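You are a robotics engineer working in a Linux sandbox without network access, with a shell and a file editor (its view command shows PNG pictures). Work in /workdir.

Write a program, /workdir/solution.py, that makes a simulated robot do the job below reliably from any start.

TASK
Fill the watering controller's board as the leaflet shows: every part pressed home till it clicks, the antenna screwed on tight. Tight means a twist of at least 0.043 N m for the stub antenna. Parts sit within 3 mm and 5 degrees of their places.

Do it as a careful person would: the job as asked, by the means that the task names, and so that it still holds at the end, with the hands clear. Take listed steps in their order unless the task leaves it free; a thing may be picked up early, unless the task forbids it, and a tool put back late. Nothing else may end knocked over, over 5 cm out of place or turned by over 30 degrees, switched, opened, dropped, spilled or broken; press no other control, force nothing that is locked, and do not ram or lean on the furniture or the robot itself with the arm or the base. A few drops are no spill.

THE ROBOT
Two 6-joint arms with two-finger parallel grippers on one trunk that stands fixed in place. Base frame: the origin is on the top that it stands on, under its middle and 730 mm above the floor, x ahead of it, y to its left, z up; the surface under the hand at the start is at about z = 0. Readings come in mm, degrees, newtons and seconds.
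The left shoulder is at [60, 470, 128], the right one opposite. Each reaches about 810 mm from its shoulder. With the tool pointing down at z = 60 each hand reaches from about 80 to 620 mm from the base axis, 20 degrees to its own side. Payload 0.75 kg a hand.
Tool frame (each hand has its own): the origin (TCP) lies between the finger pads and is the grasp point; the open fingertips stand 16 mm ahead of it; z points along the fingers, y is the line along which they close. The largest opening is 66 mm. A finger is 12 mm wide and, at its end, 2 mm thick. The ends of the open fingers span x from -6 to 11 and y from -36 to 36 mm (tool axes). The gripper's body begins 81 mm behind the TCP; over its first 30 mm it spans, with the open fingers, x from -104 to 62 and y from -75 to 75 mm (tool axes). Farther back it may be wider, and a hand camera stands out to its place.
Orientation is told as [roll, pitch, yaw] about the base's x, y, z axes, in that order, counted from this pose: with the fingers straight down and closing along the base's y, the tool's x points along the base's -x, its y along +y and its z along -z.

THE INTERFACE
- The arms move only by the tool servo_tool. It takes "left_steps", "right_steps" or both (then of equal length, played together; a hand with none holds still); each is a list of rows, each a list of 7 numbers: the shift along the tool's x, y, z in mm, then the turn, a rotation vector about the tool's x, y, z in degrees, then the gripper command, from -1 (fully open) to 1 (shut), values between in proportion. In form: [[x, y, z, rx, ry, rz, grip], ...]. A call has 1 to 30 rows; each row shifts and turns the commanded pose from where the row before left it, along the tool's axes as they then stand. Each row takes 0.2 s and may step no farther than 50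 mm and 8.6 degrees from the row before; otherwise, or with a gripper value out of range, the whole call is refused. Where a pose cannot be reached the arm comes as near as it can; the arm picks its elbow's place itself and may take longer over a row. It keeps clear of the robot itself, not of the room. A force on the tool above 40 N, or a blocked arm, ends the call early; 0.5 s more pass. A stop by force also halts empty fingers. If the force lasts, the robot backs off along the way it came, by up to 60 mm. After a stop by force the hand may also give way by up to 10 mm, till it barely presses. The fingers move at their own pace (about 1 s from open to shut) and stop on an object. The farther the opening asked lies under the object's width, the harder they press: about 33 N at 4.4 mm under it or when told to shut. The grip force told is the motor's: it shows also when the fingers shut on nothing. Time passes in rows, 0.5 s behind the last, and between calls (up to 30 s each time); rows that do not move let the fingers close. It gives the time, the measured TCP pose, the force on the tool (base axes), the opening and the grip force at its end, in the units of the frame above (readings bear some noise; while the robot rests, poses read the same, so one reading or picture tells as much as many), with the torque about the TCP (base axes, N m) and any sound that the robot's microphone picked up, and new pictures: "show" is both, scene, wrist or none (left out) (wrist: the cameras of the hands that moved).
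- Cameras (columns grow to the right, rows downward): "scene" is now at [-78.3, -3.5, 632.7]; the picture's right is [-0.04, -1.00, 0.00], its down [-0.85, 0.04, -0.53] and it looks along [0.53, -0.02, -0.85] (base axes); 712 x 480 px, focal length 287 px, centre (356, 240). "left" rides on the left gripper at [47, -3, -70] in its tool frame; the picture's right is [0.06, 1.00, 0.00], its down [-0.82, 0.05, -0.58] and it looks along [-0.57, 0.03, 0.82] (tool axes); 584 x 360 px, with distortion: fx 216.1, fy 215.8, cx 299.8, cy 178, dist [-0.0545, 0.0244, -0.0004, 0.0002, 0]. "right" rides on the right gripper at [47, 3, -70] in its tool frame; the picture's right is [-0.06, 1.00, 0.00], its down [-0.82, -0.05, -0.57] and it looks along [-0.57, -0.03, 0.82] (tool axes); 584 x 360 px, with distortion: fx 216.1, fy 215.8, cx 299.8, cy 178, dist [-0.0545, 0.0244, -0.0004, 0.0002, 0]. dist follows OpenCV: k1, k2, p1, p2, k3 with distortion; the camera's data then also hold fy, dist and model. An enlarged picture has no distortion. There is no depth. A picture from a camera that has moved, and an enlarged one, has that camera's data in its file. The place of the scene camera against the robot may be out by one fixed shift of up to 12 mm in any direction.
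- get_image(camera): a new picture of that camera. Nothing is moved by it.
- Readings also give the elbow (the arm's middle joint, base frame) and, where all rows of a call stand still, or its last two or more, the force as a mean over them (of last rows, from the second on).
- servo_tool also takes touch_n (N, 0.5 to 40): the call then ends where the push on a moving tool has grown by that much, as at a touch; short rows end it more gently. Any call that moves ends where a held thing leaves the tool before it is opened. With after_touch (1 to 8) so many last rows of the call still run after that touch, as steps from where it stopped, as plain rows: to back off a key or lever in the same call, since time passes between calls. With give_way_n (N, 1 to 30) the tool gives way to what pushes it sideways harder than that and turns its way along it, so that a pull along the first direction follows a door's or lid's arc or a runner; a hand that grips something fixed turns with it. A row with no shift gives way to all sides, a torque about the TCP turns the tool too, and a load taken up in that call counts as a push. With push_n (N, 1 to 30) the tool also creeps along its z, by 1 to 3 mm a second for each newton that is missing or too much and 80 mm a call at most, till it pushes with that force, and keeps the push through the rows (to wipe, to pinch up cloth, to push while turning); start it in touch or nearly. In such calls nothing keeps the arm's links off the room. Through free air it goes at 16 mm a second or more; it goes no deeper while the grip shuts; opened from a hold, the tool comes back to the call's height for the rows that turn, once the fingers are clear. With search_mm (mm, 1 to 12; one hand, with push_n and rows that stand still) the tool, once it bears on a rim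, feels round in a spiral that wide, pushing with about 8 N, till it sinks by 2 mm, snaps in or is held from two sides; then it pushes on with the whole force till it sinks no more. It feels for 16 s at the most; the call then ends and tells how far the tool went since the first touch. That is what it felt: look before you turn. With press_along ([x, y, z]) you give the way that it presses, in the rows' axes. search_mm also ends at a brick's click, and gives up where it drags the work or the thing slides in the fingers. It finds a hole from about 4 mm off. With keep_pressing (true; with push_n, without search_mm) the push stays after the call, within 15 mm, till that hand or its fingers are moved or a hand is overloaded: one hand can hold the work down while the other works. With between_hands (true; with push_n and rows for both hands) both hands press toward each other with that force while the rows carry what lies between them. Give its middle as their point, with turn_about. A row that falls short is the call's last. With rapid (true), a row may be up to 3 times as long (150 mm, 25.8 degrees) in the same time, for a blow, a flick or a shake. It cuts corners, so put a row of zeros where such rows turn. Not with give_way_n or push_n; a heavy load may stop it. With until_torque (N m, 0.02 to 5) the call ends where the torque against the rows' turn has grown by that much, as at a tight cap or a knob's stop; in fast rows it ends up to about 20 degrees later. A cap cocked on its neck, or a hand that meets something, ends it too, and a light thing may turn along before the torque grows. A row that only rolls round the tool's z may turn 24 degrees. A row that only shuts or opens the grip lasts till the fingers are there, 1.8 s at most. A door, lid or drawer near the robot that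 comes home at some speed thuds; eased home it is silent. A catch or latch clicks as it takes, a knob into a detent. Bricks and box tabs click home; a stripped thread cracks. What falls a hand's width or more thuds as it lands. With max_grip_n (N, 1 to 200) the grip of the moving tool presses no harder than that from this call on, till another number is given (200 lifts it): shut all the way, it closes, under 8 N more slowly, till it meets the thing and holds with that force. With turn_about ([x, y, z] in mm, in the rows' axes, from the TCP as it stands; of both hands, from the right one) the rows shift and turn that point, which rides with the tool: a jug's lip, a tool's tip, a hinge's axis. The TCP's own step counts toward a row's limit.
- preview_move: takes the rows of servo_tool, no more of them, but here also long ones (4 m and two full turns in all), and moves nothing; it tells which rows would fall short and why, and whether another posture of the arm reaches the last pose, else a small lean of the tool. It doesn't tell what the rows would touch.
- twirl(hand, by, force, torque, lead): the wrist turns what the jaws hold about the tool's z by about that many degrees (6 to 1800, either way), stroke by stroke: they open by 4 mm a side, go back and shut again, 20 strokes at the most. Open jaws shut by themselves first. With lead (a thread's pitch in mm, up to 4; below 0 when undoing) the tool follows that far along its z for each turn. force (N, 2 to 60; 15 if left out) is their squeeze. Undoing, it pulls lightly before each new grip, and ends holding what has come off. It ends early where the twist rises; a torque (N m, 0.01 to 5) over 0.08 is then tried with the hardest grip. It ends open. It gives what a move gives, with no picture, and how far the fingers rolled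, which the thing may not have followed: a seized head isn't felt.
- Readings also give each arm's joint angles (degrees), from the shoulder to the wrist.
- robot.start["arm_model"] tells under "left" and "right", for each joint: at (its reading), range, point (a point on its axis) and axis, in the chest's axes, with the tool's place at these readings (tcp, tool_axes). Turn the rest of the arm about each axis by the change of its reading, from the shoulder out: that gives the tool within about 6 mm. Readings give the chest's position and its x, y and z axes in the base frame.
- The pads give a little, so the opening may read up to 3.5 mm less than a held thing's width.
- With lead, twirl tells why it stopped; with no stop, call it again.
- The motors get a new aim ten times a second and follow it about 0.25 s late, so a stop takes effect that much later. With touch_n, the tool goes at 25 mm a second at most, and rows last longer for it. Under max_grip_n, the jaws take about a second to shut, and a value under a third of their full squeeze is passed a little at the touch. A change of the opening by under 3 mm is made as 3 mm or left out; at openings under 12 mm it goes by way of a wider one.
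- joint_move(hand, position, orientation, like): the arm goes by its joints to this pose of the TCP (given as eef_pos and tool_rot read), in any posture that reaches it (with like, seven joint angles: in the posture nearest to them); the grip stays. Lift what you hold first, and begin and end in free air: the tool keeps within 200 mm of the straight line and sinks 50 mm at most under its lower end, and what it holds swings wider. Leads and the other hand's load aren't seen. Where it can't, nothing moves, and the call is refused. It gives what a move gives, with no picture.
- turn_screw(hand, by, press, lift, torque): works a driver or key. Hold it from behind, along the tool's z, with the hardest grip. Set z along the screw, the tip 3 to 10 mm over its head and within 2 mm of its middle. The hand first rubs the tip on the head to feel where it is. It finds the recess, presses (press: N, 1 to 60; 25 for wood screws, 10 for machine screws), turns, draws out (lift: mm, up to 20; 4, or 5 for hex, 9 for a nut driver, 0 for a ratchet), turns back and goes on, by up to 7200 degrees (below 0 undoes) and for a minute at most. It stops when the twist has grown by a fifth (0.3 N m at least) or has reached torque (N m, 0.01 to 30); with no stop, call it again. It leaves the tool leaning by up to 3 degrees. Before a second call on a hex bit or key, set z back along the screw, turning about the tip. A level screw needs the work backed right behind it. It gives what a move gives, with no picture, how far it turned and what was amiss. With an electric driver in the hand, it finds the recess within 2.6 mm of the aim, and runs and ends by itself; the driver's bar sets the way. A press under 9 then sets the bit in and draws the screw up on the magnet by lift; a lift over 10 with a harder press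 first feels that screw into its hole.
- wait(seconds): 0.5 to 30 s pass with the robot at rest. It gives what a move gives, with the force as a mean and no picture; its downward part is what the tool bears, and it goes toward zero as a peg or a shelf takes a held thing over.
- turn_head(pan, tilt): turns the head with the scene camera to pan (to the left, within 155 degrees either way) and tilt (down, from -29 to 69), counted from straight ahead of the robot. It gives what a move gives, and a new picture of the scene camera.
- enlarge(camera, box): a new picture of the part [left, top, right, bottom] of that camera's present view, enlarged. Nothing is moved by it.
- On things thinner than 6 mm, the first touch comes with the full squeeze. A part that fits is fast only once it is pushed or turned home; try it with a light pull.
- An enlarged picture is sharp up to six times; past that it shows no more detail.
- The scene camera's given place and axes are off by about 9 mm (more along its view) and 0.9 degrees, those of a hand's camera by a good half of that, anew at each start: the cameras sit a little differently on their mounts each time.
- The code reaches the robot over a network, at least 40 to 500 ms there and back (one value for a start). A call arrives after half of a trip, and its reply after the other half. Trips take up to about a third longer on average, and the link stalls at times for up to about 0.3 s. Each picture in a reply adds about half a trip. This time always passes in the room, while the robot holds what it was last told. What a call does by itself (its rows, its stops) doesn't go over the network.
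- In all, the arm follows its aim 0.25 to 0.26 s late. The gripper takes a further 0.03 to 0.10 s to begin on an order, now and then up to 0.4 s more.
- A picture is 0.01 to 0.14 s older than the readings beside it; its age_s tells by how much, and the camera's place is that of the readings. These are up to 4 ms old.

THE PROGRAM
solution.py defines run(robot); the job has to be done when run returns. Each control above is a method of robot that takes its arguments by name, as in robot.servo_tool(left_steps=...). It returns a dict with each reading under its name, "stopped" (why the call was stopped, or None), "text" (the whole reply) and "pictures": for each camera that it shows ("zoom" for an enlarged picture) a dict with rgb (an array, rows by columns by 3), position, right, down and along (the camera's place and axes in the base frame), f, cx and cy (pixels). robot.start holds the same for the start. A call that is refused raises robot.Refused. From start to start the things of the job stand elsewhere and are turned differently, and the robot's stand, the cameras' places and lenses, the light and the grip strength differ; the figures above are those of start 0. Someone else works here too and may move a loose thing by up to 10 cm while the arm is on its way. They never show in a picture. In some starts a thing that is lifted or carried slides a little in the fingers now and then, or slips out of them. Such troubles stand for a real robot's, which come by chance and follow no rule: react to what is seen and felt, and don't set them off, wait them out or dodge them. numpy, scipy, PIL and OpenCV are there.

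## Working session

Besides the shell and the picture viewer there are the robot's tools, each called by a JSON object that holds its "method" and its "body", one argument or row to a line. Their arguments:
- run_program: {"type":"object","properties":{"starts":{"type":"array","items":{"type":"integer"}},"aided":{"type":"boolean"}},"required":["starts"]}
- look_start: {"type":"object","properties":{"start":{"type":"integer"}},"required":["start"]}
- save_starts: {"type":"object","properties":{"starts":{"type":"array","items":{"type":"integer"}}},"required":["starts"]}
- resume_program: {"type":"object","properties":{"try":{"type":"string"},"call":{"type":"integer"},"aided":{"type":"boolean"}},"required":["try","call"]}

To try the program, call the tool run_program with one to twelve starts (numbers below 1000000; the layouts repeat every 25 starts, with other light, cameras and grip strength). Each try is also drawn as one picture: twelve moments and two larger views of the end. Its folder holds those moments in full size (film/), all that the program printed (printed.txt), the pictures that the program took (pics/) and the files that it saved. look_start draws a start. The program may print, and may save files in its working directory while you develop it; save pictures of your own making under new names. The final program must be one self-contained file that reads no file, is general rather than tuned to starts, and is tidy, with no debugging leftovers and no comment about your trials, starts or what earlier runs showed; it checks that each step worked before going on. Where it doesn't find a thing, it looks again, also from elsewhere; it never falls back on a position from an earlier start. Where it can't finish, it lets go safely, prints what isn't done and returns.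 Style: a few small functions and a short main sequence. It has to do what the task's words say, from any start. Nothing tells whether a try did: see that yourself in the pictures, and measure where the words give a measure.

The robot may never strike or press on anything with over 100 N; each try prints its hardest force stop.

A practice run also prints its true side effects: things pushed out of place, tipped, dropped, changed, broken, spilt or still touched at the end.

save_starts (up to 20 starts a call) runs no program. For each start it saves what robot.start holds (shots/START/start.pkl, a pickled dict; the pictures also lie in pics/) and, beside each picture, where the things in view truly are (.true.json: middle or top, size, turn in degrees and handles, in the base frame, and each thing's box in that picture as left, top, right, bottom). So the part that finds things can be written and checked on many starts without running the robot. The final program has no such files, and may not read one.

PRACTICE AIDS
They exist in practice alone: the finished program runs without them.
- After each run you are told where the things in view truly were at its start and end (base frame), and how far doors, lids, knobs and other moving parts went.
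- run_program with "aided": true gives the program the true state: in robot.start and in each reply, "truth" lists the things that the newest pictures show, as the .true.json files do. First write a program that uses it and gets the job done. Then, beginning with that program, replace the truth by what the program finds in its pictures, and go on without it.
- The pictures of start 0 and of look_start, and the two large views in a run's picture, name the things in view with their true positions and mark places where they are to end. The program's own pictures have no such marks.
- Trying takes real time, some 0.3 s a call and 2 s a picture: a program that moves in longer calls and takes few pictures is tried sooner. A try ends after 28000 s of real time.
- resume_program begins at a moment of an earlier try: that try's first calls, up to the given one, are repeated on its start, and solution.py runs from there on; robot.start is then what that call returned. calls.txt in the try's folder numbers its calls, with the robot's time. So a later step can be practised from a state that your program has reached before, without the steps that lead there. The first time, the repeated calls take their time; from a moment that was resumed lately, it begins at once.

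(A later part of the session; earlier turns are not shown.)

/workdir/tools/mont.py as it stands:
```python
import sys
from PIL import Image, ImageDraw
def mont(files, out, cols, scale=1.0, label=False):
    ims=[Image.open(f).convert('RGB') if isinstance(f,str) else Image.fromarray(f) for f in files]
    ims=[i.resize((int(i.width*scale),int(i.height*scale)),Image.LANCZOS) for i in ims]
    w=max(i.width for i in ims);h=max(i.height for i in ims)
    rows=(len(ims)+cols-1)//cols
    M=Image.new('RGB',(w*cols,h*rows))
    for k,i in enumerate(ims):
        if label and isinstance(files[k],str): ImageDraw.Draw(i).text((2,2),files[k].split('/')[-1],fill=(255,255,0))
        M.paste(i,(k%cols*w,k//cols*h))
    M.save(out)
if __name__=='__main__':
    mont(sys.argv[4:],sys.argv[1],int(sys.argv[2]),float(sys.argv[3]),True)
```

{"method": "run_program", "body": {
  "starts": [140,141,142,143,144,145,146,147,148,149,151,152]
}}

```text
start 140: the program ran to its end; ended at 850 s after 544 calls; force stops 0; side effects: none; picture: runs/028_start140/film.png
truly, at the start (base frame, mm): carrier board middle [328.0, 35.0, 26.0], turned -90.0 degrees; valve relay middle [513.0, 114.0, 23.0], turned -8.0 degrees; terminal block middle [371.0, 231.0, 17.0], turned 61.0 degrees; valve relay middle [215.0, 426.0, 18.0], turned 0.0 degrees; terminal block middle [454.0, -95.0, 17.0], turned 35.0 degrees; valve relay middle [333.0, 337.0, 23.0], turned 62.0 degrees; terminal block middle [475.0, 100.0, 17.0], turned 95.0 degrees; valve relay middle [495.0, 253.0, 23.0], turned 51.0 degrees; terminal block middle [394.0, -178.0, 17.0], turned -174.0 degrees; power module middle [334.0, -160.0, 23.0], turned -88.0 degrees; wireless board middle [299.0, -266.0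, 20.0], turned -121.0 degrees; main controller middle [177.0, 136.0, 10.0], turned 130.0 degrees; timer board middle [269.0, 256.0, 20.0], turned 68.0 degrees; soil sensor board middle [354.0, 287.0, 21.0], turned -88.0 degrees; display module middle [259.0, -170.0, 19.0], turned -85.0 degrees; alarm buzzer middle [184.0, -179.0, 10.0], turned -168.0 degrees
truly, at the end (base frame, mm): carrier board middle [328.0, 35.0, 26.0], turned -90.0 degrees; valve relay middle [354.0, 15.0, 36.0], turned -90.0 degrees; terminal block middle [400.0, 147.0, 34.0], turned 90.0 degrees; valve relay middle [354.0, 147.0, 36.0], turned -90.0 degrees; terminal block middle [400.0, 59.0, 34.0], turned 90.0 degrees; valve relay middle [354.0, 103.0, 36.0], turned -90.0 degrees; terminal block middle [400.0, 103.0, 34.0], turned 90.0 degrees; valve relay middle [354.0, 59.0, 36.0], turned -90.0 degrees; terminal block middle [400.0, 15.0, 34.0], turned 90.0 degrees; power module middle [354.0, -29.0, 35.0], turned -90.0 degrees; wireless board middle [352.0, -73.0, 33.0], turned -90.0 degrees; main controller middle [282.0, 143.0, 33.0], turned -90.0 degrees; timer board middle [278.0, 95.0, 33.0], turned -90.0 degrees; soil sensor board middle [278.0, 52.0, 33.0], turned -90.0 degrees; display module middle [278.0, -1.0, 32.0], turned -90.0 degrees; alarm buzzer middle [301.0, -69.0, 34.0], turned -90.0 degrees
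seated 19 real 1645 []

start 141: the program ran to its end; ended at 952 s after 577 calls; force stops 0; side effects: none; picture: runs/028_start141/film.png
truly, at the start (base frame, mm): carrier board middle [279.0, -15.0, 26.0], turned -90.0 degrees; valve relay middle [386.0, 197.0, 23.0], turned -164.0 degrees; terminal block middle [467.0, -84.0, 17.0], turned -166.0 degrees; valve relay middle [272.0, 351.0, 23.0], turned 100.0 degrees; terminal block middle [458.0, 183.0, 17.0], turned -16.0 degrees; valve relay middle [137.0, 324.0, 13.0], turned 141.0 degrees; terminal block middle [463.0, -6.0, 17.0], turned 103.0 degrees; valve relay middle [422.0, 123.0, 23.0], turned 67.0 degrees; terminal block middle [300.0, -193.0, 17.0], turned -141.0 degrees; power module middle [443.0, -144.0, 23.0], turned 166.0 degrees; wireless board middle [132.0, -190.0, 9.0], turned 156.0 degrees; main controller middle [218.0, 180.0, 20.0], turned -89.0 degrees; timer board middle [248.0, 250.0, 20.0], turned 96.0 degrees; soil sensor board middle [210.0, 354.0, 21.0], turned 0.0 degrees; display module middle [124.0, -119.0, 8.0], turned 37.0 degrees; alarm buzzer middle [137.0, -286.0, 10.0], turned 41.0 degrees
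truly, at the end (base frame, mm): carrier board middle [278.0, -16.0, 26.0], turned -90.0 degrees; valve relay middle [304.0, 8.0, 36.0], turned -90.0 degrees; terminal block middle [350.0, 8.0, 34.0], turned 90.0 degrees; valve relay middle [304.0, 96.0, 36.0], turned -90.0 degrees; terminal block middle [350.0, 96.0, 34.0], turned 90.0 degrees; valve relay middle [304.0, 52.0, 36.0], turned -90.0 degrees; terminal block middle [350.0, 52.0, 34.0], turned 89.0 degrees; valve relay middle [304.0, -36.0, 36.0], turned -90.0 degrees; terminal block middle [350.0, -36.0, 34.0], turned 90.0 degrees; power module middle [304.0, -80.0, 35.0], turned -90.0 degrees; wireless board middle [301.0, -124.0, 33.0], turned -90.0 degrees; main controller middle [232.0, 93.0, 33.0], turned -90.0 degrees; timer board middle [228.0, 45.0, 33.0], turned -91.0 degrees; soil sensor board middle [228.0, 2.0, 33.0], turned -90.0 degrees; display module middle [228.0, -51.0, 32.0], turned -90.0 degrees; alarm buzzer middle [250.0, -120.0, 34.0], turned -90.0 degrees
seated 19 real 1818 []

start 142: the program ran to its end; ended at 994 s after 558 calls; force stops 0; side effects: none; picture: runs/028_start142/film.png
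truly, at the start (base frame, mm): carrier board middle [328.0, -65.0, 26.0], turned -90.0 degrees; valve relay middle [332.0, 118.0, 23.0], turned 162.0 degrees; terminal block middle [522.0, -218.0, 17.0], turned -22.0 degrees; valve relay middle [233.0, 346.0, 18.0], turned 37.0 degrees; terminal block middle [517.0, -281.0, 17.0], turned -27.0 degrees; valve relay middle [322.0, 292.0, 23.0], turned 32.0 degrees; terminal block middle [476.0, -59.0, 17.0], turned -120.0 degrees; valve relay middle [414.0, 133.0, 23.0], turned -177.0 degrees; terminal block middle [487.0, -179.0, 17.0], turned 51.0 degrees; power module middle [330.0, -240.0, 23.0], turned -89.0 degrees; wireless board middle [181.0, -200.0, 10.0], turned 115.0 degrees; main controller middle [166.0, 45.0, 9.0], turned 77.0 degrees; timer board middle [180.0, 170.0, 9.0], turned 37.0 degrees; soil sensor board middle [173.0, 306.0, 10.0], turned -60.0 degrees; display module middle [259.0, -270.0, 19.0], turned -85.0 degrees; alarm buzzer middle [194.0, -112.0, 15.0], turned -176.0 degrees
truly, at the end (base frame, mm): carrier board middle [328.0, -66.0, 26.0], turned -90.0 degrees; valve relay middle [354.0, -86.0, 36.0], turned -90.0 degrees; terminal block middle [400.0, -42.0, 34.0], turned 90.0 degrees; valve relay middle [354.0, 46.0, 36.0], turned -90.0 degrees; terminal block middle [400.0, -86.0, 34.0], turned 89.0 degrees; valve relay middle [354.0, 2.0, 36.0], turned -90.0 degrees; terminal block middle [400.0, 46.0, 34.0], turned 90.0 degrees; valve relay middle [354.0, -42.0, 36.0], turned -90.0 degrees; terminal block middle [400.0, 2.0, 34.0], turned 89.0 degrees; power module middle [353.0, -130.0, 35.0], turned -90.0 degrees; wireless board middle [351.0, -174.0, 33.0], turned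 -90.0 degrees; main controller middle [282.0, 43.0, 33.0], turned -90.0 degrees; timer board middle [278.0, -5.0, 33.0], turned -90.0 degrees; soil sensor board middle [278.0, -48.0, 33.0], turned -90.0 degrees; display module middle [277.0, -101.0, 32.0], turned -90.0 degrees; alarm buzzer middle [300.0, -169.0, 34.0], turned -90.0 degrees
seated 19 real 2006 []

start 143: the program ran to its end; ended at 949 s after 570 calls; force stops 0; side effects: none; picture: runs/028_start143/film.png
truly, at the start (base frame, mm): carrier board middle [279.0, -15.0, 26.0], turned -90.0 degrees; valve relay middle [303.0, 177.0, 23.0], turned -95.0 degrees; terminal block middle [350.0, -233.0, 17.0], turned -158.0 degrees; valve relay middle [214.0, 351.0, 23.0], turned 124.0 degrees; terminal block middle [443.0, -221.0, 17.0], turned 39.0 degrees; valve relay middle [303.0, 382.0, 19.0], turned 157.0 degrees; terminal block middle [462.0, 4.0, 17.0], turned -71.0 degrees; valve relay middle [412.0, 208.0, 23.0], turned 40.0 degrees; terminal block middle [443.0, 133.0, 17.0], turned -174.0 degrees; power module middle [284.0, -210.0, 23.0], turned -88.0 degrees; wireless board middle [131.0, -268.0, 10.0], turned 153.0 degrees; main controller middle [110.0, 153.0, 9.0], turned -41.0 degrees; timer board middle [237.0, 270.0, 20.0], turned -4.0 degrees; soil sensor board middle [138.0, 260.0, 10.0], turned -95.0 degrees; display module middle [135.0, -97.0, 9.0], turned 38.0 degrees; alarm buzzer middle [131.0, -24.0, 10.0], turned -80.0 degrees
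truly, at the end (base frame, mm): carrier board middle [278.0, -15.0, 26.0], turned -90.0 degrees; valve relay middle [304.0, -35.0, 36.0], turned -90.0 degrees; terminal block middle [350.0, -35.0, 34.0], turned 90.0 degrees; valve relay middle [304.0, 53.0, 36.0], turned -90.0 degrees; terminal block middle [350.0, 9.0, 34.0], turned 90.0 degrees; valve relay middle [304.0, 97.0, 36.0], turned -90.0 degrees; terminal block middle [350.0, 53.0, 34.0], turned 90.0 degrees; valve relay middle [304.0, 9.0, 36.0], turned -90.0 degrees; terminal block middle [350.0, 97.0, 34.0], turned 90.0 degrees; power module middle [304.0, -79.0, 35.0], turned -90.0 degrees; wireless board middle [302.0, -123.0, 33.0], turned -90.0 degrees; main controller middle [232.0, 93.0, 33.0], turned -90.0 degrees; timer board middle [228.0, 45.0, 33.0], turned -90.0 degrees; soil sensor board middle [228.0, 2.0, 33.0], turned -90.0 degrees; display module middle [228.0, -51.0, 32.0], turned -90.0 degrees; alarm buzzer middle [251.0, -119.0, 34.0], turned -90.0 degrees
seated 19 real 1862 []

start 144: the program ran to its end; ended at 1006 s after 588 calls; force stops 0; side effects: none; picture: runs/028_start144/film.png
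truly, at the start (base frame, mm): carrier board middle [278.0, -15.0, 26.0], turned -90.0 degrees; valve relay middle [263.0, 173.0, 23.0], turned 28.0 degrees; terminal block middle [313.0, 183.0, 17.0], turned -82.0 degrees; valve relay middle [304.0, 235.0, 23.0], turned -85.0 degrees; terminal block middle [413.0, -172.0, 17.0], turned 102.0 degrees; valve relay middle [112.0, 260.0, 12.0], turned 155.0 degrees; terminal block middle [403.0, 120.0, 17.0], turned 129.0 degrees; valve relay middle [379.0, 204.0, 23.0], turned 102.0 degrees; terminal block middle [362.0, -207.0, 17.0], turned -143.0 degrees; power module middle [289.0, -194.0, 23.0], turned -8.0 degrees; wireless board middle [174.0, -229.0, 20.0], turned -63.0 degrees; main controller middle [137.0, 76.0, 10.0], turned 13.0 degrees; timer board middle [231.0, 260.0, 20.0], turned -38.0 degrees; soil sensor board middle [234.0, 331.0, 21.0], turned 116.0 degrees; display module middle [122.0, -163.0, 8.0], turned -31.0 degrees; alarm buzzer middle [127.0, -38.0, 10.0], turned -66.0 degrees
truly, at the end (base frame, mm): carrier board middle [278.0, -15.0, 26.0], turned -90.0 degrees; valve relay middle [304.0, -35.0, 36.0], turned -90.0 degrees; terminal block middle [350.0, 97.0, 34.0], turned 91.0 degrees; valve relay middle [304.0, 53.0, 36.0], turned -90.0 degrees; terminal block middle [350.0, 9.0, 34.0], turned 90.0 degrees; valve relay middle [304.0, 97.0, 36.0], turned -89.0 degrees; terminal block middle [350.0, 53.0, 34.0], turned 90.0 degrees; valve relay middle [304.0, 9.0, 36.0], turned -90.0 degrees; terminal block middle [350.0, -35.0, 34.0], turned 90.0 degrees; power module middle [304.0, -79.0, 35.0], turned -90.0 degrees; wireless board middle [302.0, -123.0, 33.0], turned -90.0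 degrees; main controller middle [232.0, 93.0, 33.0], turned -90.0 degrees; timer board middle [228.0, 45.0, 33.0], turned -90.0 degrees; soil sensor board middle [228.0, 2.0, 33.0], turned -90.0 degrees; display module middle [228.0, -51.0, 32.0], turned -90.0 degrees; alarm buzzer middle [251.0, -119.0, 34.0], turned -90.0 degrees
seated 19 real 1882 []

start 145: the program ran to its end; ended at 963 s after 593 calls; force stops 0; side effects: none; picture: runs/028_start145/film.png
truly, at the start (base frame, mm): carrier board middle [325.0, -61.0, 26.0], turned -90.0 degrees; valve relay middle [474.0, -27.0, 23.0], turned -135.0 degrees; terminal block middle [383.0, 117.0, 17.0], turned -167.0 degrees; valve relay middle [220.0, 324.0, 23.0], turned 21.0 degrees; terminal block middle [485.0, 156.0, 17.0], turned 38.0 degrees; valve relay middle [181.0, 186.0, 13.0], turned -86.0 degrees; terminal block middle [503.0, -245.0, 17.0], turned 27.0 degrees; valve relay middle [501.0, 79.0, 23.0], turned -51.0 degrees; terminal block middle [438.0, 117.0, 17.0], turned -34.0 degrees; power module middle [313.0, -253.0, 23.0], turned -102.0 degrees; wireless board middle [189.0, -233.0, 10.0], turned 3.0 degrees; main controller middle [264.0, 133.0, 20.0], turned -89.0 degrees; timer board middle [268.0, 250.0, 20.0], turned -58.0 degrees; soil sensor board middle [331.0, 334.0, 21.0], turned -115.0 degrees; display module middle [178.0, -375.0, 8.0], turned -69.0 degrees; alarm buzzer middle [191.0, -303.0, 10.0], turned 74.0 degrees
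truly, at the end (base frame, mm): carrier board middle [325.0, -62.0, 26.0], turned -90.0 degrees; valve relay middle [351.0, -82.0, 36.0], turned -90.0 degrees; terminal block middle [396.0, 51.0, 34.0], turned 90.0 degrees; valve relay middle [350.0, 50.0, 36.0], turned -90.0 degrees; terminal block middle [397.0, -81.0, 34.0], turned 90.0 degrees; valve relay middle [350.0, 6.0, 36.0], turned -89.0 degrees; terminal block middle [396.0, -37.0, 34.0], turned 90.0 degrees; valve relay middle [350.0, -38.0, 36.0], turned -89.0 degrees; terminal block middle [396.0, 7.0, 34.0], turned 90.0 degrees; power module middle [351.0, -126.0, 35.0], turned -90.0 degrees; wireless board middle [349.0, -170.0, 33.0], turned -90.0 degrees; main controller middle [278.0, 46.0, 33.0], turned -90.0 degrees; timer board middle [274.0, -2.0, 33.0], turned -90.0 degrees; soil sensor board middle [275.0, -45.0, 33.0], turned -90.0 degrees; display module middle [275.0, -98.0, 32.0], turned -90.0 degrees; alarm buzzer middle [298.0, -166.0, 34.0], turned -90.0 degrees
seated 19 real 1869 ['59:termi:the terminal block is not where it was seen']

start 146: the program ran to its end; ended at 1270 s after 635 calls; force stops 0; side effects: none; picture: runs/028_start146/film.png
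truly, at the start (base frame, mm): carrier board middle [329.0, -65.0, 26.0], turned -90.0 degrees; valve relay middle [345.0, 119.0, 23.0], turned 0.0 degrees; terminal block middle [403.0, 107.0, 17.0], turned 166.0 degrees; valve relay middle [176.0, 273.0, 12.0], turned 163.0 degrees; terminal block middle [516.0, -24.0, 17.0], turned -26.0 degrees; valve relay middle [349.0, 287.0, 23.0], turned 7.0 degrees; terminal block middle [522.0, -278.0, 17.0], turned -155.0 degrees; valve relay middle [483.0, 104.0, 23.0], turned 121.0 degrees; terminal block middle [470.0, -265.0, 17.0], turned 150.0 degrees; power module middle [334.0, -260.0, 23.0], turned -88.0 degrees; wireless board middle [249.0, -255.0, 20.0], turned 64.0 degrees; main controller middle [232.0, 120.0, 20.0], turned 76.0 degrees; timer board middle [284.0, 208.0, 20.0], turned -171.0 degrees; soil sensor board middle [228.0, 211.0, 21.0], turned 17.0 degrees; display module middle [194.0, -355.0, 10.0], turned -103.0 degrees; alarm buzzer middle [180.0, -124.0, 10.0], turned 62.0 degrees
truly, at the end (base frame, mm): carrier board middle [328.0, -65.0, 26.0], turned -90.0 degrees; valve relay middle [354.0, -41.0, 36.0], turned -90.0 degrees; terminal block middle [400.0, 47.0, 34.0], turned 90.0 degrees; valve relay middle [354.0, 3.0, 36.0], turned -90.0 degrees; terminal block middle [400.0, 3.0, 34.0], turned 90.0 degrees; valve relay middle [354.0, 47.0, 36.0], turned -90.0 degrees; terminal block middle [400.0, -85.0, 34.0], turned 89.0 degrees; valve relay middle [354.0, -85.0, 36.0], turned -90.0 degrees; terminal block middle [400.0, -41.0, 34.0], turned 90.0 degrees; power module middle [354.0, -129.0, 35.0], turned -90.0 degrees; wireless board middle [352.0, -173.0, 33.0], turned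 -90.0 degrees; main controller middle [282.0, 43.0, 33.0], turned -90.0 degrees; timer board middle [278.0, -5.0, 33.0], turned -90.0 degrees; soil sensor board middle [278.0, -48.0, 33.0], turned -90.0 degrees; display module middle [278.0, -101.0, 32.0], turned -90.0 degrees; alarm buzzer middle [301.0, -169.0, 34.0], turned -90.0 degrees
seated 19 real 2240 []

start 147: the program ran to its end; ended at 968 s after 580 calls; force stops 0; side effects: none; picture: runs/028_start147/film.png
truly, at the start (base frame, mm): carrier board middle [328.0, 35.0, 26.0], turned -90.0 degrees; valve relay middle [388.0, 221.0, 23.0], turned 176.0 degrees; terminal block middle [454.0, 163.0, 17.0], turned 33.0 degrees; valve relay middle [254.0, 323.0, 23.0], turned -143.0 degrees; terminal block middle [436.0, 249.0, 17.0], turned 137.0 degrees; valve relay middle [331.0, 361.0, 23.0], turned 16.0 degrees; terminal block middle [506.0, -95.0, 17.0], turned 64.0 degrees; valve relay middle [495.0, 225.0, 23.0], turned 75.0 degrees; terminal block middle [490.0, -134.0, 17.0], turned -46.0 degrees; power module middle [495.0, -182.0, 23.0], turned 114.0 degrees; wireless board middle [330.0, -234.0, 20.0], turned 71.0 degrees; main controller middle [227.0, 227.0, 20.0], turned -5.0 degrees; timer board middle [312.0, 448.0, 16.0], turned -167.0 degrees; soil sensor board middle [186.0, 398.0, 10.0], turned -28.0 degrees; display module middle [166.0, -152.0, 8.0], turned 146.0 degrees; alarm buzzer middle [255.0, -303.0, 21.0], turned 14.0 degrees
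truly, at the end (base frame, mm): carrier board middle [328.0, 35.0, 26.0], turned -90.0 degrees; valve relay middle [354.0, 14.0, 36.0], turned -90.0 degrees; terminal block middle [400.0, 102.0, 34.0], turned 90.0 degrees; valve relay middle [354.0, 102.0, 36.0], turned -90.0 degrees; terminal block middle [400.0, 146.0, 34.0], turned 90.0 degrees; valve relay middle [354.0, 146.0, 36.0], turned -90.0 degrees; terminal block middle [400.0, 58.0, 34.0], turned 90.0 degrees; valve relay middle [354.0, 58.0, 36.0], turned -90.0 degrees; terminal block middle [400.0, 14.0, 34.0], turned 90.0 degrees; power module middle [353.0, -30.0, 35.0], turned -90.0 degrees; wireless board middle [351.0, -74.0, 33.0], turned -90.0 degrees; main controller middle [282.0, 143.0, 33.0], turned -90.0 degrees; timer board middle [278.0, 95.0, 33.0], turned -90.0 degrees; soil sensor board middle [278.0, 52.0, 33.0], turned -90.0 degrees; display module middle [278.0, -1.0, 32.0], turned -90.0 degrees; alarm buzzer middle [300.0, -69.0, 34.0], turned -90.0 degrees
seated 19 real 1845 []

start 148: the program ran to its end; ended at 224 s after 137 calls; force stops 0; side effects: none; picture: runs/028_start148/film.png
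truly, at the start (base frame, mm): carrier board middle [329.0, -65.0, 26.0], turned -90.0 degrees; valve relay middle [492.0, 88.0, 23.0], turned -148.0 degrees; terminal block middle [509.0, -21.0, 17.0], turned 32.0 degrees; valve relay middle [179.0, 203.0, 12.0], turned -145.0 degrees; terminal block middle [457.0, -285.0, 17.0], turned -138.0 degrees; valve relay middle [317.0, 339.0, 18.0], turned -131.0 degrees; terminal block middle [495.0, 12.0, 17.0], turned -122.0 degrees; valve relay middle [345.0, 128.0, 23.0], turned 136.0 degrees; terminal block middle [461.0, -110.0, 17.0], turned 40.0 degrees; power module middle [405.0, -267.0, 23.0], turned -89.0 degrees; wireless board middle [360.0, -312.0, 20.0], turned 77.0 degrees; main controller middle [191.0, 70.0, 9.0], turned -179.0 degrees; timer board middle [315.0, 236.0, 20.0], turned -62.0 degrees; soil sensor board middle [204.0, 352.0, 10.0], turned 114.0 degrees; display module middle [159.0, -84.0, 8.0], turned -120.0 degrees; alarm buzzer middle [225.0, -373.0, 21.0], turned -88.0 degrees
truly, at the end (base frame, mm): carrier board middle [332.0, -95.0, 26.0], turned -89.0 degrees; valve relay middle [492.0, 88.0, 23.0], turned -148.0 degrees; terminal block middle [509.0, -21.0, 17.0], turned 32.0 degrees; valve relay middle [179.0, 203.0, 12.0], turned -145.0 degrees; terminal block middle [457.0, -285.0, 17.0], turned -138.0 degrees; valve relay middle [317.0, 339.0, 18.0], turned -131.0 degrees; terminal block middle [495.0, 12.0, 17.0], turned -122.0 degrees; valve relay middle [345.0, 128.0, 23.0], turned 136.0 degrees; terminal block middle [461.0, -110.0, 17.0], turned 40.0 degrees; power module middle [405.0, -267.0, 23.0], turned -89.0 degrees; wireless board middle [360.0, -312.0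, 20.0], turned 77.0 degrees; main controller middle [191.0, 70.0, 9.0], turned -179.0 degrees; timer board middle [315.0, 236.0, 20.0], turned -62.0 degrees; soil sensor board middle [204.0, 352.0, 10.0], turned 114.0 degrees; display module middle [159.0, -84.0, 8.0], turned -120.0 degrees; alarm buzzer middle [225.0, -373.0, 21.0], turned -88.0 degrees
Stopped, as the right arm could not be calibrated. Not fitted: terminal block, terminal block, terminal block, terminal block, fuse, relay, relay, relay, relay, wireless board, power module, soil board, clock board, main controller, alarm, display, knob, knob, antenna.
seated 0 real 312 []

start 149: the program ran to its end; ended at 1198 s after 604 calls; force stops 0; side effects: none; picture: runs/028_start149/film.png
truly, at the start (base frame, mm): carrier board middle [328.0, -65.0, 26.0], turned -90.0 degrees; valve relay middle [361.0, 149.0, 23.0], turned -69.0 degrees; terminal block middle [515.0, 59.0, 17.0], turned 148.0 degrees; valve relay middle [172.0, 249.0, 12.0], turned 140.0 degrees; terminal block middle [491.0, -87.0, 17.0], turned -128.0 degrees; valve relay middle [229.0, 326.0, 18.0], turned -12.0 degrees; terminal block middle [373.0, -289.0, 17.0], turned -1.0 degrees; valve relay middle [474.0, 87.0, 23.0], turned 179.0 degrees; terminal block middle [474.0, 1.0, 17.0], turned 137.0 degrees; power module middle [482.0, -234.0, 23.0], turned 17.0 degrees; wireless board middle [270.0, -406.0, 20.0], turned 25.0 degrees; main controller middle [169.0, 104.0, 9.0], turned -45.0 degrees; timer board middle [300.0, 190.0, 20.0], turned -54.0 degrees; soil sensor board middle [347.0, 307.0, 21.0], turned 162.0 degrees; display module middle [195.0, -356.0, 9.0], turned -97.0 degrees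; alarm buzzer middle [272.0, -314.0, 21.0], turned -68.0 degrees
truly, at the end (base frame, mm): carrier board middle [298.0, -69.0, 26.0], turned -90.0 degrees; valve relay middle [324.0, -45.0, 36.0], turned -90.0 degrees; terminal block middle [369.0, 43.0, 34.0], turned 91.0 degrees; valve relay middle [324.0, -1.0, 36.0], turned -90.0 degrees; terminal block middle [370.0, -45.0, 34.0], turned 90.0 degrees; valve relay middle [323.0, 43.0, 36.0], turned -90.0 degrees; terminal block middle [370.0, -89.0, 34.0], turned 91.0 degrees; valve relay middle [324.0, -89.0, 36.0], turned -89.0 degrees; terminal block middle [370.0, -1.0, 34.0], turned 91.0 degrees; power module middle [324.0, -133.0, 35.0], turned -90.0 degrees; wireless board middle [323.0, -177.0, 33.0], turned -90.0 degrees; main controller middle [251.0, 39.0, 33.0], turned -90.0 degrees; timer board middle [248.0, -10.0, 33.0], turned -90.0 degrees; soil sensor board middle [248.0, -53.0, 33.0], turned -90.0 degrees; display module middle [248.0, -106.0, 32.0], turned -90.0 degrees; alarm buzzer middle [272.0, -173.0, 34.0], turned -90.0 degrees
seated 19 real 2128 []

start 151: the program ran to its end; ended at 1383 s after 676 calls; force stops 0; side effects: none; picture: runs/028_start151/film.png
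truly, at the start (base frame, mm): carrier board middle [278.0, -15.0, 26.0], turned -90.0 degrees; valve relay middle [339.0, 161.0, 23.0], turned -100.0 degrees; terminal block middle [420.0, -197.0, 17.0], turned 122.0 degrees; valve relay middle [291.0, 233.0, 23.0], turned 127.0 degrees; terminal block middle [466.0, -5.0, 17.0], turned 16.0 degrees; valve relay middle [302.0, 328.0, 23.0], turned 145.0 degrees; terminal block middle [411.0, -86.0, 17.0], turned -114.0 degrees; valve relay middle [433.0, 145.0, 23.0], turned -133.0 degrees; terminal block middle [452.0, -126.0, 17.0], turned -139.0 degrees; power module middle [462.0, -218.0, 23.0], turned 5.0 degrees; wireless board middle [131.0, -24.0, 9.0], turned -139.0 degrees; main controller middle [127.0, 159.0, 10.0], turned 123.0 degrees; timer board middle [189.0, 380.0, 20.0], turned 93.0 degrees; soil sensor board middle [180.0, 267.0, 21.0], turned -32.0 degrees; display module middle [116.0, -168.0, 8.0], turned -169.0 degrees; alarm buzzer middle [246.0, -207.0, 21.0], turned 96.0 degrees
truly, at the end (base frame, mm): carrier board middle [278.0, -15.0, 26.0], turned -90.0 degrees; valve relay middle [304.0, 9.0, 36.0], turned -90.0 degrees; terminal block middle [350.0, -35.0, 34.0], turned 90.0 degrees; valve relay middle [304.0, 53.0, 36.0], turned -90.0 degrees; terminal block middle [351.0, 97.0, 34.0], turned 90.0 degrees; valve relay middle [305.0, 97.0, 36.0], turned -90.0 degrees; terminal block middle [350.0, 53.0, 34.0], turned 90.0 degrees; valve relay middle [304.0, -35.0, 36.0], turned -90.0 degrees; terminal block middle [350.0, 9.0, 34.0], turned 89.0 degrees; power module middle [304.0, -79.0, 35.0], turned -90.0 degrees; wireless board middle [301.0, -123.0, 33.0], turned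 -90.0 degrees; main controller middle [232.0, 94.0, 33.0], turned -91.0 degrees; timer board middle [228.0, 46.0, 33.0], turned -90.0 degrees; soil sensor board middle [228.0, 3.0, 33.0], turned -90.0 degrees; display module middle [228.0, -50.0, 32.0], turned -90.0 degrees; alarm buzzer middle [250.0, -118.0, 34.0], turned -90.0 degrees
seated 19 real 2609 ['323:wirel:the wireless board is not where it was seen', '515:knob:the knob did not click', '532:knob:the knob has turned in the fingers']

start 152: the program ran to its end; ended at 1007 s after 617 calls; force stops 0; side effects: none; picture: runs/028_start152/film.png
truly, at the start (base frame, mm): carrier board middle [328.0, 35.0, 26.0], turned -90.0 degrees; valve relay middle [336.0, 244.0, 23.0], turned -31.0 degrees; terminal block middle [492.0, 27.0, 17.0], turned -118.0 degrees; valve relay middle [164.0, 362.0, 12.0], turned -152.0 degrees; terminal block middle [448.0, -15.0, 17.0], turned 88.0 degrees; valve relay middle [241.0, 319.0, 23.0], turned -8.0 degrees; terminal block middle [380.0, -170.0, 17.0], turned -1.0 degrees; valve relay middle [432.0, 227.0, 23.0], turned -87.0 degrees; terminal block middle [491.0, 217.0, 17.0], turned -73.0 degrees; power module middle [472.0, -122.0, 23.0], turned -165.0 degrees; wireless board middle [263.0, -287.0, 20.0], turned -165.0 degrees; main controller middle [179.0, 118.0, 10.0], turned -37.0 degrees; timer board middle [276.0, 422.0, 20.0], turned -5.0 degrees; soil sensor board middle [233.0, 258.0, 21.0], turned -116.0 degrees; display module middle [173.0, -157.0, 8.0], turned -151.0 degrees; alarm buzzer middle [164.0, -65.0, 10.0], turned -64.0 degrees
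truly, at the end (base frame, mm): carrier board middle [328.0, 35.0, 26.0], turned -90.0 degrees; valve relay middle [354.0, 59.0, 36.0], turned -90.0 degrees; terminal block middle [400.0, 15.0, 34.0], turned 90.0 degrees; valve relay middle [354.0, 147.0, 36.0], turned -90.0 degrees; terminal block middle [400.0, 103.0, 34.0], turned 90.0 degrees; valve relay middle [354.0, 103.0, 36.0], turned -90.0 degrees; terminal block middle [400.0, 59.0, 34.0], turned 90.0 degrees; valve relay middle [354.0, 15.0, 36.0], turned -90.0 degrees; terminal block middle [400.0, 147.0, 34.0], turned 90.0 degrees; power module middle [354.0, -29.0, 35.0], turned -90.0 degrees; wireless board middle [352.0, -73.0, 33.0], turned -90.0 degrees; main controller middle [282.0, 143.0, 33.0], turned -90.0 degrees; timer board middle [278.0, 95.0, 33.0], turned -90.0 degrees; soil sensor board middle [278.0, 52.0, 33.0], turned -90.0 degrees; display module middle [278.0, -1.0, 32.0], turned -90.0 degrees; alarm buzzer middle [301.0, -69.0, 34.0], turned -90.0 degrees
seated 19 real 1860 ['83:termi:the terminal block is not where it was seen']
```

```bash
cd /workdir; cat runs/028_start148/log.txt | cut -c1-220 | head -80; ls runs/028_start148/pics | grep png | tr '\n' ' '; ls src; grep -n "def calibrate_arm" src/*.py
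```

```text
5 6s board 0.79 [347.2 -71.4  26.2]
7 10s fingers 0.90
8 10s sight 0.71
10 13s sight 0.83
12 16s sight 0.80
14 20s sight 0.31
16 22s sight 0.36
18 28s sight 0.33
20 33s sight 0.34
20 33s calibrated left [19.9 -1.1  0.2 -0.1 -0.3 -0.   2.8 -1.5 -3.8 -0.8 -0.9  6.9  0.   0.1 -0.7] 0.83
23 40s board 0.81 [ 350.5 -101.4   24.2]
25 45s fingers 0.90
26 45s sight 0.72
28 48s sight 0.84
30 51s sight 0.80
32 55s sight 0.84
34 57s sight 0.83
36 62s sight 0.86
38 68s sight 0.84
38 68s calibrated left [20.  -0.7  0.2 -0.  -0.4 -0.1  2.6 -1.5 -3.7 -1.  -0.8  7.   0.1  0.2 -0.7] 1.01
41 75s board 0.81 [ 350.5 -101.4   24.2]
43 80s fingers 0.43
44 80s sight 0.24
46 82s fingers 0.44
47 82s sight 0.15
49 86s fingers 0.55
50 86s sight 0.77
52 90s fingers 0.37
53 90s sight 0.17
55 94s fingers 0.40
56 94s sight 0.15
58 99s fingers 0.40
59 99s sight 0.22
61 105s fingers 0.36
62 105s sight 0.15
62 105s calibrated right [15.1 10.4 -1.9 -0.1  0.2  0.1 -1.5  0.1  0.5 -0.9 -2.3  2.5  0.3 -0.1  0. ] 0.03
65 112s board 0.79 [ 350.5 -101.4   24.2]
67 116s fingers 0.42
68 116s sight 0.30
70 119s fingers 0.45
71 119s sight 0.17
73 123s fingers 0.57
74 123s sight 0.77
76 127s fingers 0.38
77 127s sight 0.17
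79 130s fingers 0.40
80 130s sight 0.15
82 136s fingers 0.38
83 136s sight 0.24
85 142s fingers 0.33
86 142s sight 0.14
86 142s calibrated right [15.3 10.3 -1.8 -0.1  0.2  0.1 -1.5  0.1  0.5 -0.9 -2.2  2.4  0.3 -0.1  0. ] 0.03
89 149s board 0.81 [ 350.5 -101.4   24.1]
91 153s fingers 0.43
92 153s sight 0.27
94 156s fingers 0.45
95 156s sight 0.17
97 160s fingers 0.56
98 160s sight 0.77
100 164s fingers 0.38
101 164s sight 0.16
103 167s fingers 0.41
104 167s sight 0.15
106 173s fingers 0.39
107 173s sight 0.22
109 179s fingers 0.33
110 179s sight 0.18
110 179s calibrated right [15.7 10.3 -1.9 -0.1  0.2  0.1 -1.5  0.1  0.4 -0.9 -2.2  2.5  0.3 -0.1  0. ] 0.03
113 186s board 0.81 [ 350.5 -101.4   24.2]
115 190s fingers 0.43
116 190s sight 0.32
118 193s fingers 0.45
119 193s sight 0.17
121 197s fingers 0.56
122 197s sight 0.77
124 201s fingers 0.38
125 201s sight 0.16
127 204s fingers 0.40
128 204s sight 0.13
130 210s fingers 0.40
000_left.png 000_right.png 000_scene.png 003_scene.png 004_scene.png 005_zoom.png 007_zoom.png 008_zoom.png 011_zoom.png 013_zoom.png 016_zoom.png 018_zoom.png 021_zoom.png 024_zoom.png 027_scene.png 028_zoom.png 030_zoom.png 031_zoom.png 034_zoom.png 037_zoom.png 039_zoom.png 042_zoom.png 045_zoom.png 048_zoom.png 051_scene.png 052_zoom.png 054_zoom.png 055_zoom.png 058_zoom.png 059_zoom.png 061_zoom.png 062_zoom.png 065_zoom.png 066_zoom.png 068_zoom.png 069_zoom.png 072_zoom.png 073_zoom.png 076_zoom.png 077_zoom.png 080_scene.png 081_zoom.png 083_zoom.png 084_zoom.png 087_zoom.png 088_zoom.png 090_zoom.png 091_zoom.png 094_zoom.png 095_zoom.png 097_zoom.png 098_zoom.png 101_zoom.png 102_zoom.png 104_zoom.png 105_zoom.png 108_scene.png 109_zoom.png 111_zoom.png 112_zoom.png 114_zoom.png 115_zoom.png 118_zoom.png 119_zoom.png 121_zoom.png 122_zoom.png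 124_zoom.png 125_zoom.png 128_zoom.png 129_zoom.png 132_zoom.png 133_zoom.png 135_scene.png 136_zoom.png 138_zoom.png 139_zoom.png 141_zoom.png 142_zoom.png 145_zoom.png 146_zoom.png 148_zoom.png 149_zoom.png 151_zoom.png 152_zoom.png 155_zoom.png 156_zoom.png 158_zoom.png 159_zoom.png 162_scene.png 163_zoom.png a_geom.py
b_shapes.py
c_vision.py
d_kine.py
e_robot.py
f_calibrate.py
g_search.py
h_plan.py
i_bench.py
j_work.py
k_seat.py
src/i_bench.py:75:    def calibrate_arm(self, arm):
```

```bash
cd /workdir; sed -n '/^class Bench/,/^# -----/p' tmp/final_027.py
```

```text
class Bench:
    """What is known of the board and of the things around it."""

    def __init__(self, rig):
        self.rig, self.arms = rig, [Arm(rig, hand) for hand in SIDES]
        self.camera = self.board = self.mat = self.holder = self.fell_at = None
        self.loose, self.seated, self.mistaken = [], [], []

    @property
    def fixtures(self):
        return moved(HOLDER, self.holder.pose) if self.holder else []

    @property
    def feet(self):
        return [apply(arm.base, shoulder(arm.side)) * [1, 1, 0] for arm in self.arms]

    @property
    def fitted(self):
        """The solids of the seated parts, in the board's frame."""
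        return [s for part in self.seated for s in part.solids]

    def terrain(self, without=None, parts=True):
        board = [s for s in BOARD if s.colour != 'line'] + self.fitted
        loose = [part for part in self.loose if part is not without and parts]
        others = [s for part in loose for s in part.solids]
        others += [s for part in loose if part.name == 'antenna' for s in moved(ANTENNA_GUARD, part.pose)]
        robot = [s for arm, foot in zip(self.arms, self.feet)
                 for s in moved(HEAD_POST, arm.base) + moved(ARM_FOOT, pose(foot))]
        return Terrain(self.mat, moved(board, self.board) + self.fixtures + robot + others,
                       [part.middle for part in self.loose])

    def park(self, keep=None):
        for arm in self.arms:
            if arm is not keep and not arm.parked:
                arm.local = np.eye(4)
                if self.mat is None:
                    arm.jump(parking(arm))
                else:
                    arm.travel(parking(arm), self.terrain())
                arm.parked = True

    def see_board(self):
        """Find the board from the head. The first time, this also settles where that camera is."""
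        self.park()
        picture = self.rig.call('get_image', camera='scene')['pictures']['scene']
        whole = View(picture, self.rig.greys['scene'])
        camera = camera_pose(picture) if self.camera is None else self.camera
        guesses = [*board_guesses(whole, camera), *[self.board] * (self.board is not None)]
        if not guesses:
            raise Trouble('the board is not in view')
        view = self.rig.zoom('scene', apply(inv(camera), guesses[0][:3, 3]), 1150)
        found = max((search_board(view, inv(camera) @ guess, [], 25, self.fitted) for guess in guesses),
                    key=lambda f: f.score)
        if found.score < 0.45:
            raise Trouble('the board is not clear to see')
        self.board = level(camera @ found.pose)
        if self.camera is None:
            self.camera = self.board @ inv(found.pose)
            self.mat = find_mat(whole, self.camera, self.board)

    def face_board(self):
        """Turn the head till the board is clear to see."""
        self.park()
        for pan, tilt in ((0, 58), (20, 52), (-20, 52)):
            with contextlib.suppress(Trouble):
                self.rig.call('turn_head', pan=pan, tilt=tilt)
                return self.see_board()
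        raise Trouble('the board is not to be seen')

    def calibrate_arm(self, arm):
        """Calibrate an arm on the board, anew where that has been moved meanwhile."""
        for _ in range(4):
            with contextlib.suppress(Trouble):
                board, good = self.board, calibrate(arm, self.board)
                self.see_board()
                if good and (apart(board, self.board) < (1.5, 0.7)).all():
                    return
        raise Trouble(f'the {arm.hand} arm could not be calibrated')

    @property
    def missing(self):
        """The kinds of the parts that are neither seated nor known to lie somewhere."""
        names = [name for name, kind in KINDS.items() for _ in kind.seats]
        for part in self.loose + self.seated:
            names.remove(part.name)
        return names

    @property
    def known(self):
        """The loose things whose place is known, and what has wrongly been taken for a part."""
        return self.loose + self.mistaken + [self.holder] * bool(self.holder)

    def gather(self, views, camera, places, poses_of, least):
        """Look for the missing parts at these places in the views."""
        wanted = self.missing + ['holder'] * (not self.holder)
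        wanted = [name for name in wanted if name != 'antenna' or self.holder]
        ground, seated = self.terrain(parts=False), [Part(part.name, self.board @ part.pose) for part in self.seated]
        for part in identify(views, camera, ground, places, wanted, self.known, seated, poses_of, least):
            if part.name == 'holder':
                self.holder, part = part, Part('antenna', part.pose @ IN_HOLDER)
            self.loose.append(part)

    def forget(self, part):
        """Give up a part's place; for an antenna that has not been touched, its holder's too."""
        self.loose.remove(part)
        if part.name == 'antenna' and not part.lifted:
            self.holder = None

    def lose(self, part, arm):
        """Note that the part has fallen from this hand."""
        self.fell_at = arm.tool[:3, 3]
        self.forget(part)

    def lying(self, name):
        return [part for part in self.loose if part.name == name]

    def overlook(self):
        """Views of the whole bench from the head, and the places in them where something stands out."""
        self.see_board()
        views = [self.rig.zoom('scene', apply(inv(self.camera), (x, y, 15)), 1100)
                 for x in (60, 250, 450) for y in (310, 0, -310)]
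        places = [spot for view in views for spot in spots(view, self.camera, self.mat, self.board, self.feet)
                  if best_view(views, self.camera, spot[1]) is view]
        return views, without_clutter([point for _, point in sorted(places, key=lambda spot: -spot[0])], self.mat)

    def survey(self, name=None):
        """Bring the map up to date, ever more thoroughly till a part of that kind is on it.

        Tells the places where something stands out.
        """
        views, places = self.overlook()
        for part in [part for part in self.loose if all(part is not arm.part for arm in self.arms)]:
            if part.trust < SURE or not any(part.covers(point, 15) for point in places):
                self.forget(part)
        if self.fell_at is not None:
            on_board = apply(self.board, [(u, v, 8) for u in range(-150, 151, 30) for v in range(-120, 121, 30)])
            places += [point for point in on_board if norm((point - self.fell_at)[:2]) < 110]
            places.sort(key=lambda point: norm(point - self.fell_at))
        self.gather(views, self.camera, places, usual_poses, SURE)
        for poses_of, least in ((lying_poses, 0.52), (any_poses, 0.52), (lying_poses, 0.43)):
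            self.gather(views, self.camera, places, poses_of, least)
            if name is None or self.lying(name):
                break
        return places


# ---------------------------------------------------------------- making sure of a part
```

```bash
cd /workdir; cat src/f_calibrate.py; python tools/mont.py tmp/c148.png 4 0.85 runs/028_start148/pics/{007,008,011,054,055,058,059,061,062,065,066,069}_zoom.png
```

```text
# ---------------------------------------------------------------- calibration

BOARD_BULK = [s for s in BOARD if s.colour not in ('line', 'any')]
# Views of the board for one arm: place aimed at on its own side, distance, turn and lean of the hand.
SIGHTS = [((40, 0), 200, 0, (0, 0)), ((60, 20), 110, 0, (0, 10)), ((80, -30), 100, -80, (-25, 0)),
          ((20, 30), 100, 10, (20, -25)), ((90, 40), 100, 80, (25, 15)), ((60, -40), 100, 165, (0, -20)),
          ((90, 0), 90, 120, (-10, 30))]


def parking(arm):
    return inverse(pose((250, -520 * arm.side, 330), DOWN), arm.side)


def on_level(camera, rays, height):
    """Where rays of a camera meet a level plane."""
    rays = rays @ camera[:3, :3].T
    return camera[:3, 3] + rays * (height - camera[2, 3]) / np.minimum(rays[..., 2:], -0.05)


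def level(T):
    """The board's pose with the tilt and the height that it must have."""
    return pose((*T[:2, 3], BOARD_TOP), turn_onto(T[:3, 2], UP) @ T[:3, :3])


def board_guesses(view, camera):
    """Poses of the board that suit the large green patches in the picture."""
    green = np.uint8((likeness(view.tones, 'board') > 0.5) & (norm(view.tones[..., :2], axis=2) > 0.25))
    green = cv2.morphologyEx(green, cv2.MORPH_OPEN, np.ones((3, 3)))
    green = cv2.morphologyEx(green, cv2.MORPH_CLOSE, np.ones((5, 5)))
    for outline in cv2.findContours(green, cv2.RETR_EXTERNAL, cv2.CHAIN_APPROX_SIMPLE)[0]:
        ground = on_level(camera, view.rays(outline[:, 0]), BOARD_TOP)
        middle, size, angle = cv2.minAreaRect(np.float32(ground[:, :2]))
        if 200 < max(size) < 350 and 130 < min(size) < 260:
            angle += 90 * (size[1] > size[0])
            yield from (pose((*middle, BOARD_TOP), rot([0, 0, angle + half])) for half in (0, 180))


def search_board(view, guess, hiding, radius, seated=()):
    """Fit the board where the guess may be out by `radius` mm and some degrees."""
    ray = view.rays(view.size / 2)
    centre = ray * (guess[:3, 3] @ guess[:3, 2]) / (ray @ guess[:3, 2])
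    span = 0.5 * centre[2] * view.size[1] / view.f + 30
    patch = Patch(view, centre, span + radius, span / 60)
    patch.hide(hiding)
    near = [s for s in [*BOARD_BULK, *seated]
            if norm(apply(guess, s.middle) - centre) + s.radius < span * 1.3 or span > 130]
    tries = [patch.best_place(near, pose(turn=rot(ray * turn)) @ guess) for turn in (-6, -3, 0, 3, 6)] if near else []
    guess = max(tries, key=lambda t: t[0], default=(0, guess))[1]
    return fit(view, [*BOARD, *seated], guess, 20, doubt(20, 20), hiding)


def see_fingers(arm):
    """The fit of the open fingers in the hand's own picture, if it is a good one."""
    view = arm.look(apply(arm.tool, (0, 0, 5)), 420)
    found = fit(view, fingers(arm.reading('finger_gap')), inv(arm.mount), 40, doubt(5, 1))
    note('fingers', found.score)  #D
    return [found] if found.score > 0.7 else []


def sight_poses(arm, board):
    """The places of SIGHTS with the hand's pose for each, leaning outward as far as its reach needs."""
    for (u, v), distance, turn, lean in SIGHTS:
        target = apply(board, (arm.side * u, v, 0))
        outward = unit(np.cross(target - shoulder(arm.side), UP))
        for extra in (0, 10, 20, 30, 40):
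            R = rot(outward * extra) @ rot([-arm.side * lean[0], lean[1], 0]) @ rot([0, 0, -arm.side * turn]) @ DOWN
            T = pose(target - R[:, 2] * distance, R)
            if arm.strain(T) < 2:
                yield target, T
                break


def whitened(T, found, floor):
    """How far a pose is from a fit, as a multiple of what the fit leaves open."""
    spread = found.spread + np.diag(np.repeat(np.square(floor), 3))
    return np.linalg.solve(np.linalg.cholesky(spread), offset(T, found.pose))


def calibrate(arm, board):
    """Learn the joints' zero errors and the camera's true place from views of board and fingers."""
    sights, tips = [], []

    def adopt(x):
        arm.base, arm.zero, arm.mount = pose(x[:3]), x[3:9], arm.told_mount @ nudged(np.eye(4), x[9:])
        return x

    def misses(x):
        adopt(x)
        return np.concatenate(
            [x / [15, 15, 3, 1, 0.4, 0.4, 2, 2, 2, 4, 4, 4, 0.7, 0.7, 0.7]]
            + [whitened(inv(arm.tool_at(q) @ arm.mount) @ board, found, (0.4, 0.12)) for q, found in sights]
            + [whitened(inv(arm.mount), found, (0.1, 0.1)) for found in tips])

    x = adopt(np.zeros(15))
    for target, T in sight_poses(arm, board):
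        with contextlib.suppress(Trouble):
            arm.jump(arm.joints(T))
        if not tips:
            tips = see_fingers(arm)
            x = adopt(least_squares(misses, x).x)
        view = arm.look(target, 260 if T[2, 3] > 170 else 380)
        found = search_board(view, inv(arm.camera) @ board, arm.own_fingers(), 50 if len(sights) < 3 else 20)
        note('sight', found.score)  #D
        if found.score > 0.55:
            sights.append((arm.q, found))
        x = adopt(least_squares(misses, x, loss='soft_l1').x)
    note('calibrated', arm.hand, x, np.sqrt(np.mean(misses(x)[15:] ** 2)) if sights else 0)  #D
    return len(tips) > 0 and len(sights) >= 4
```

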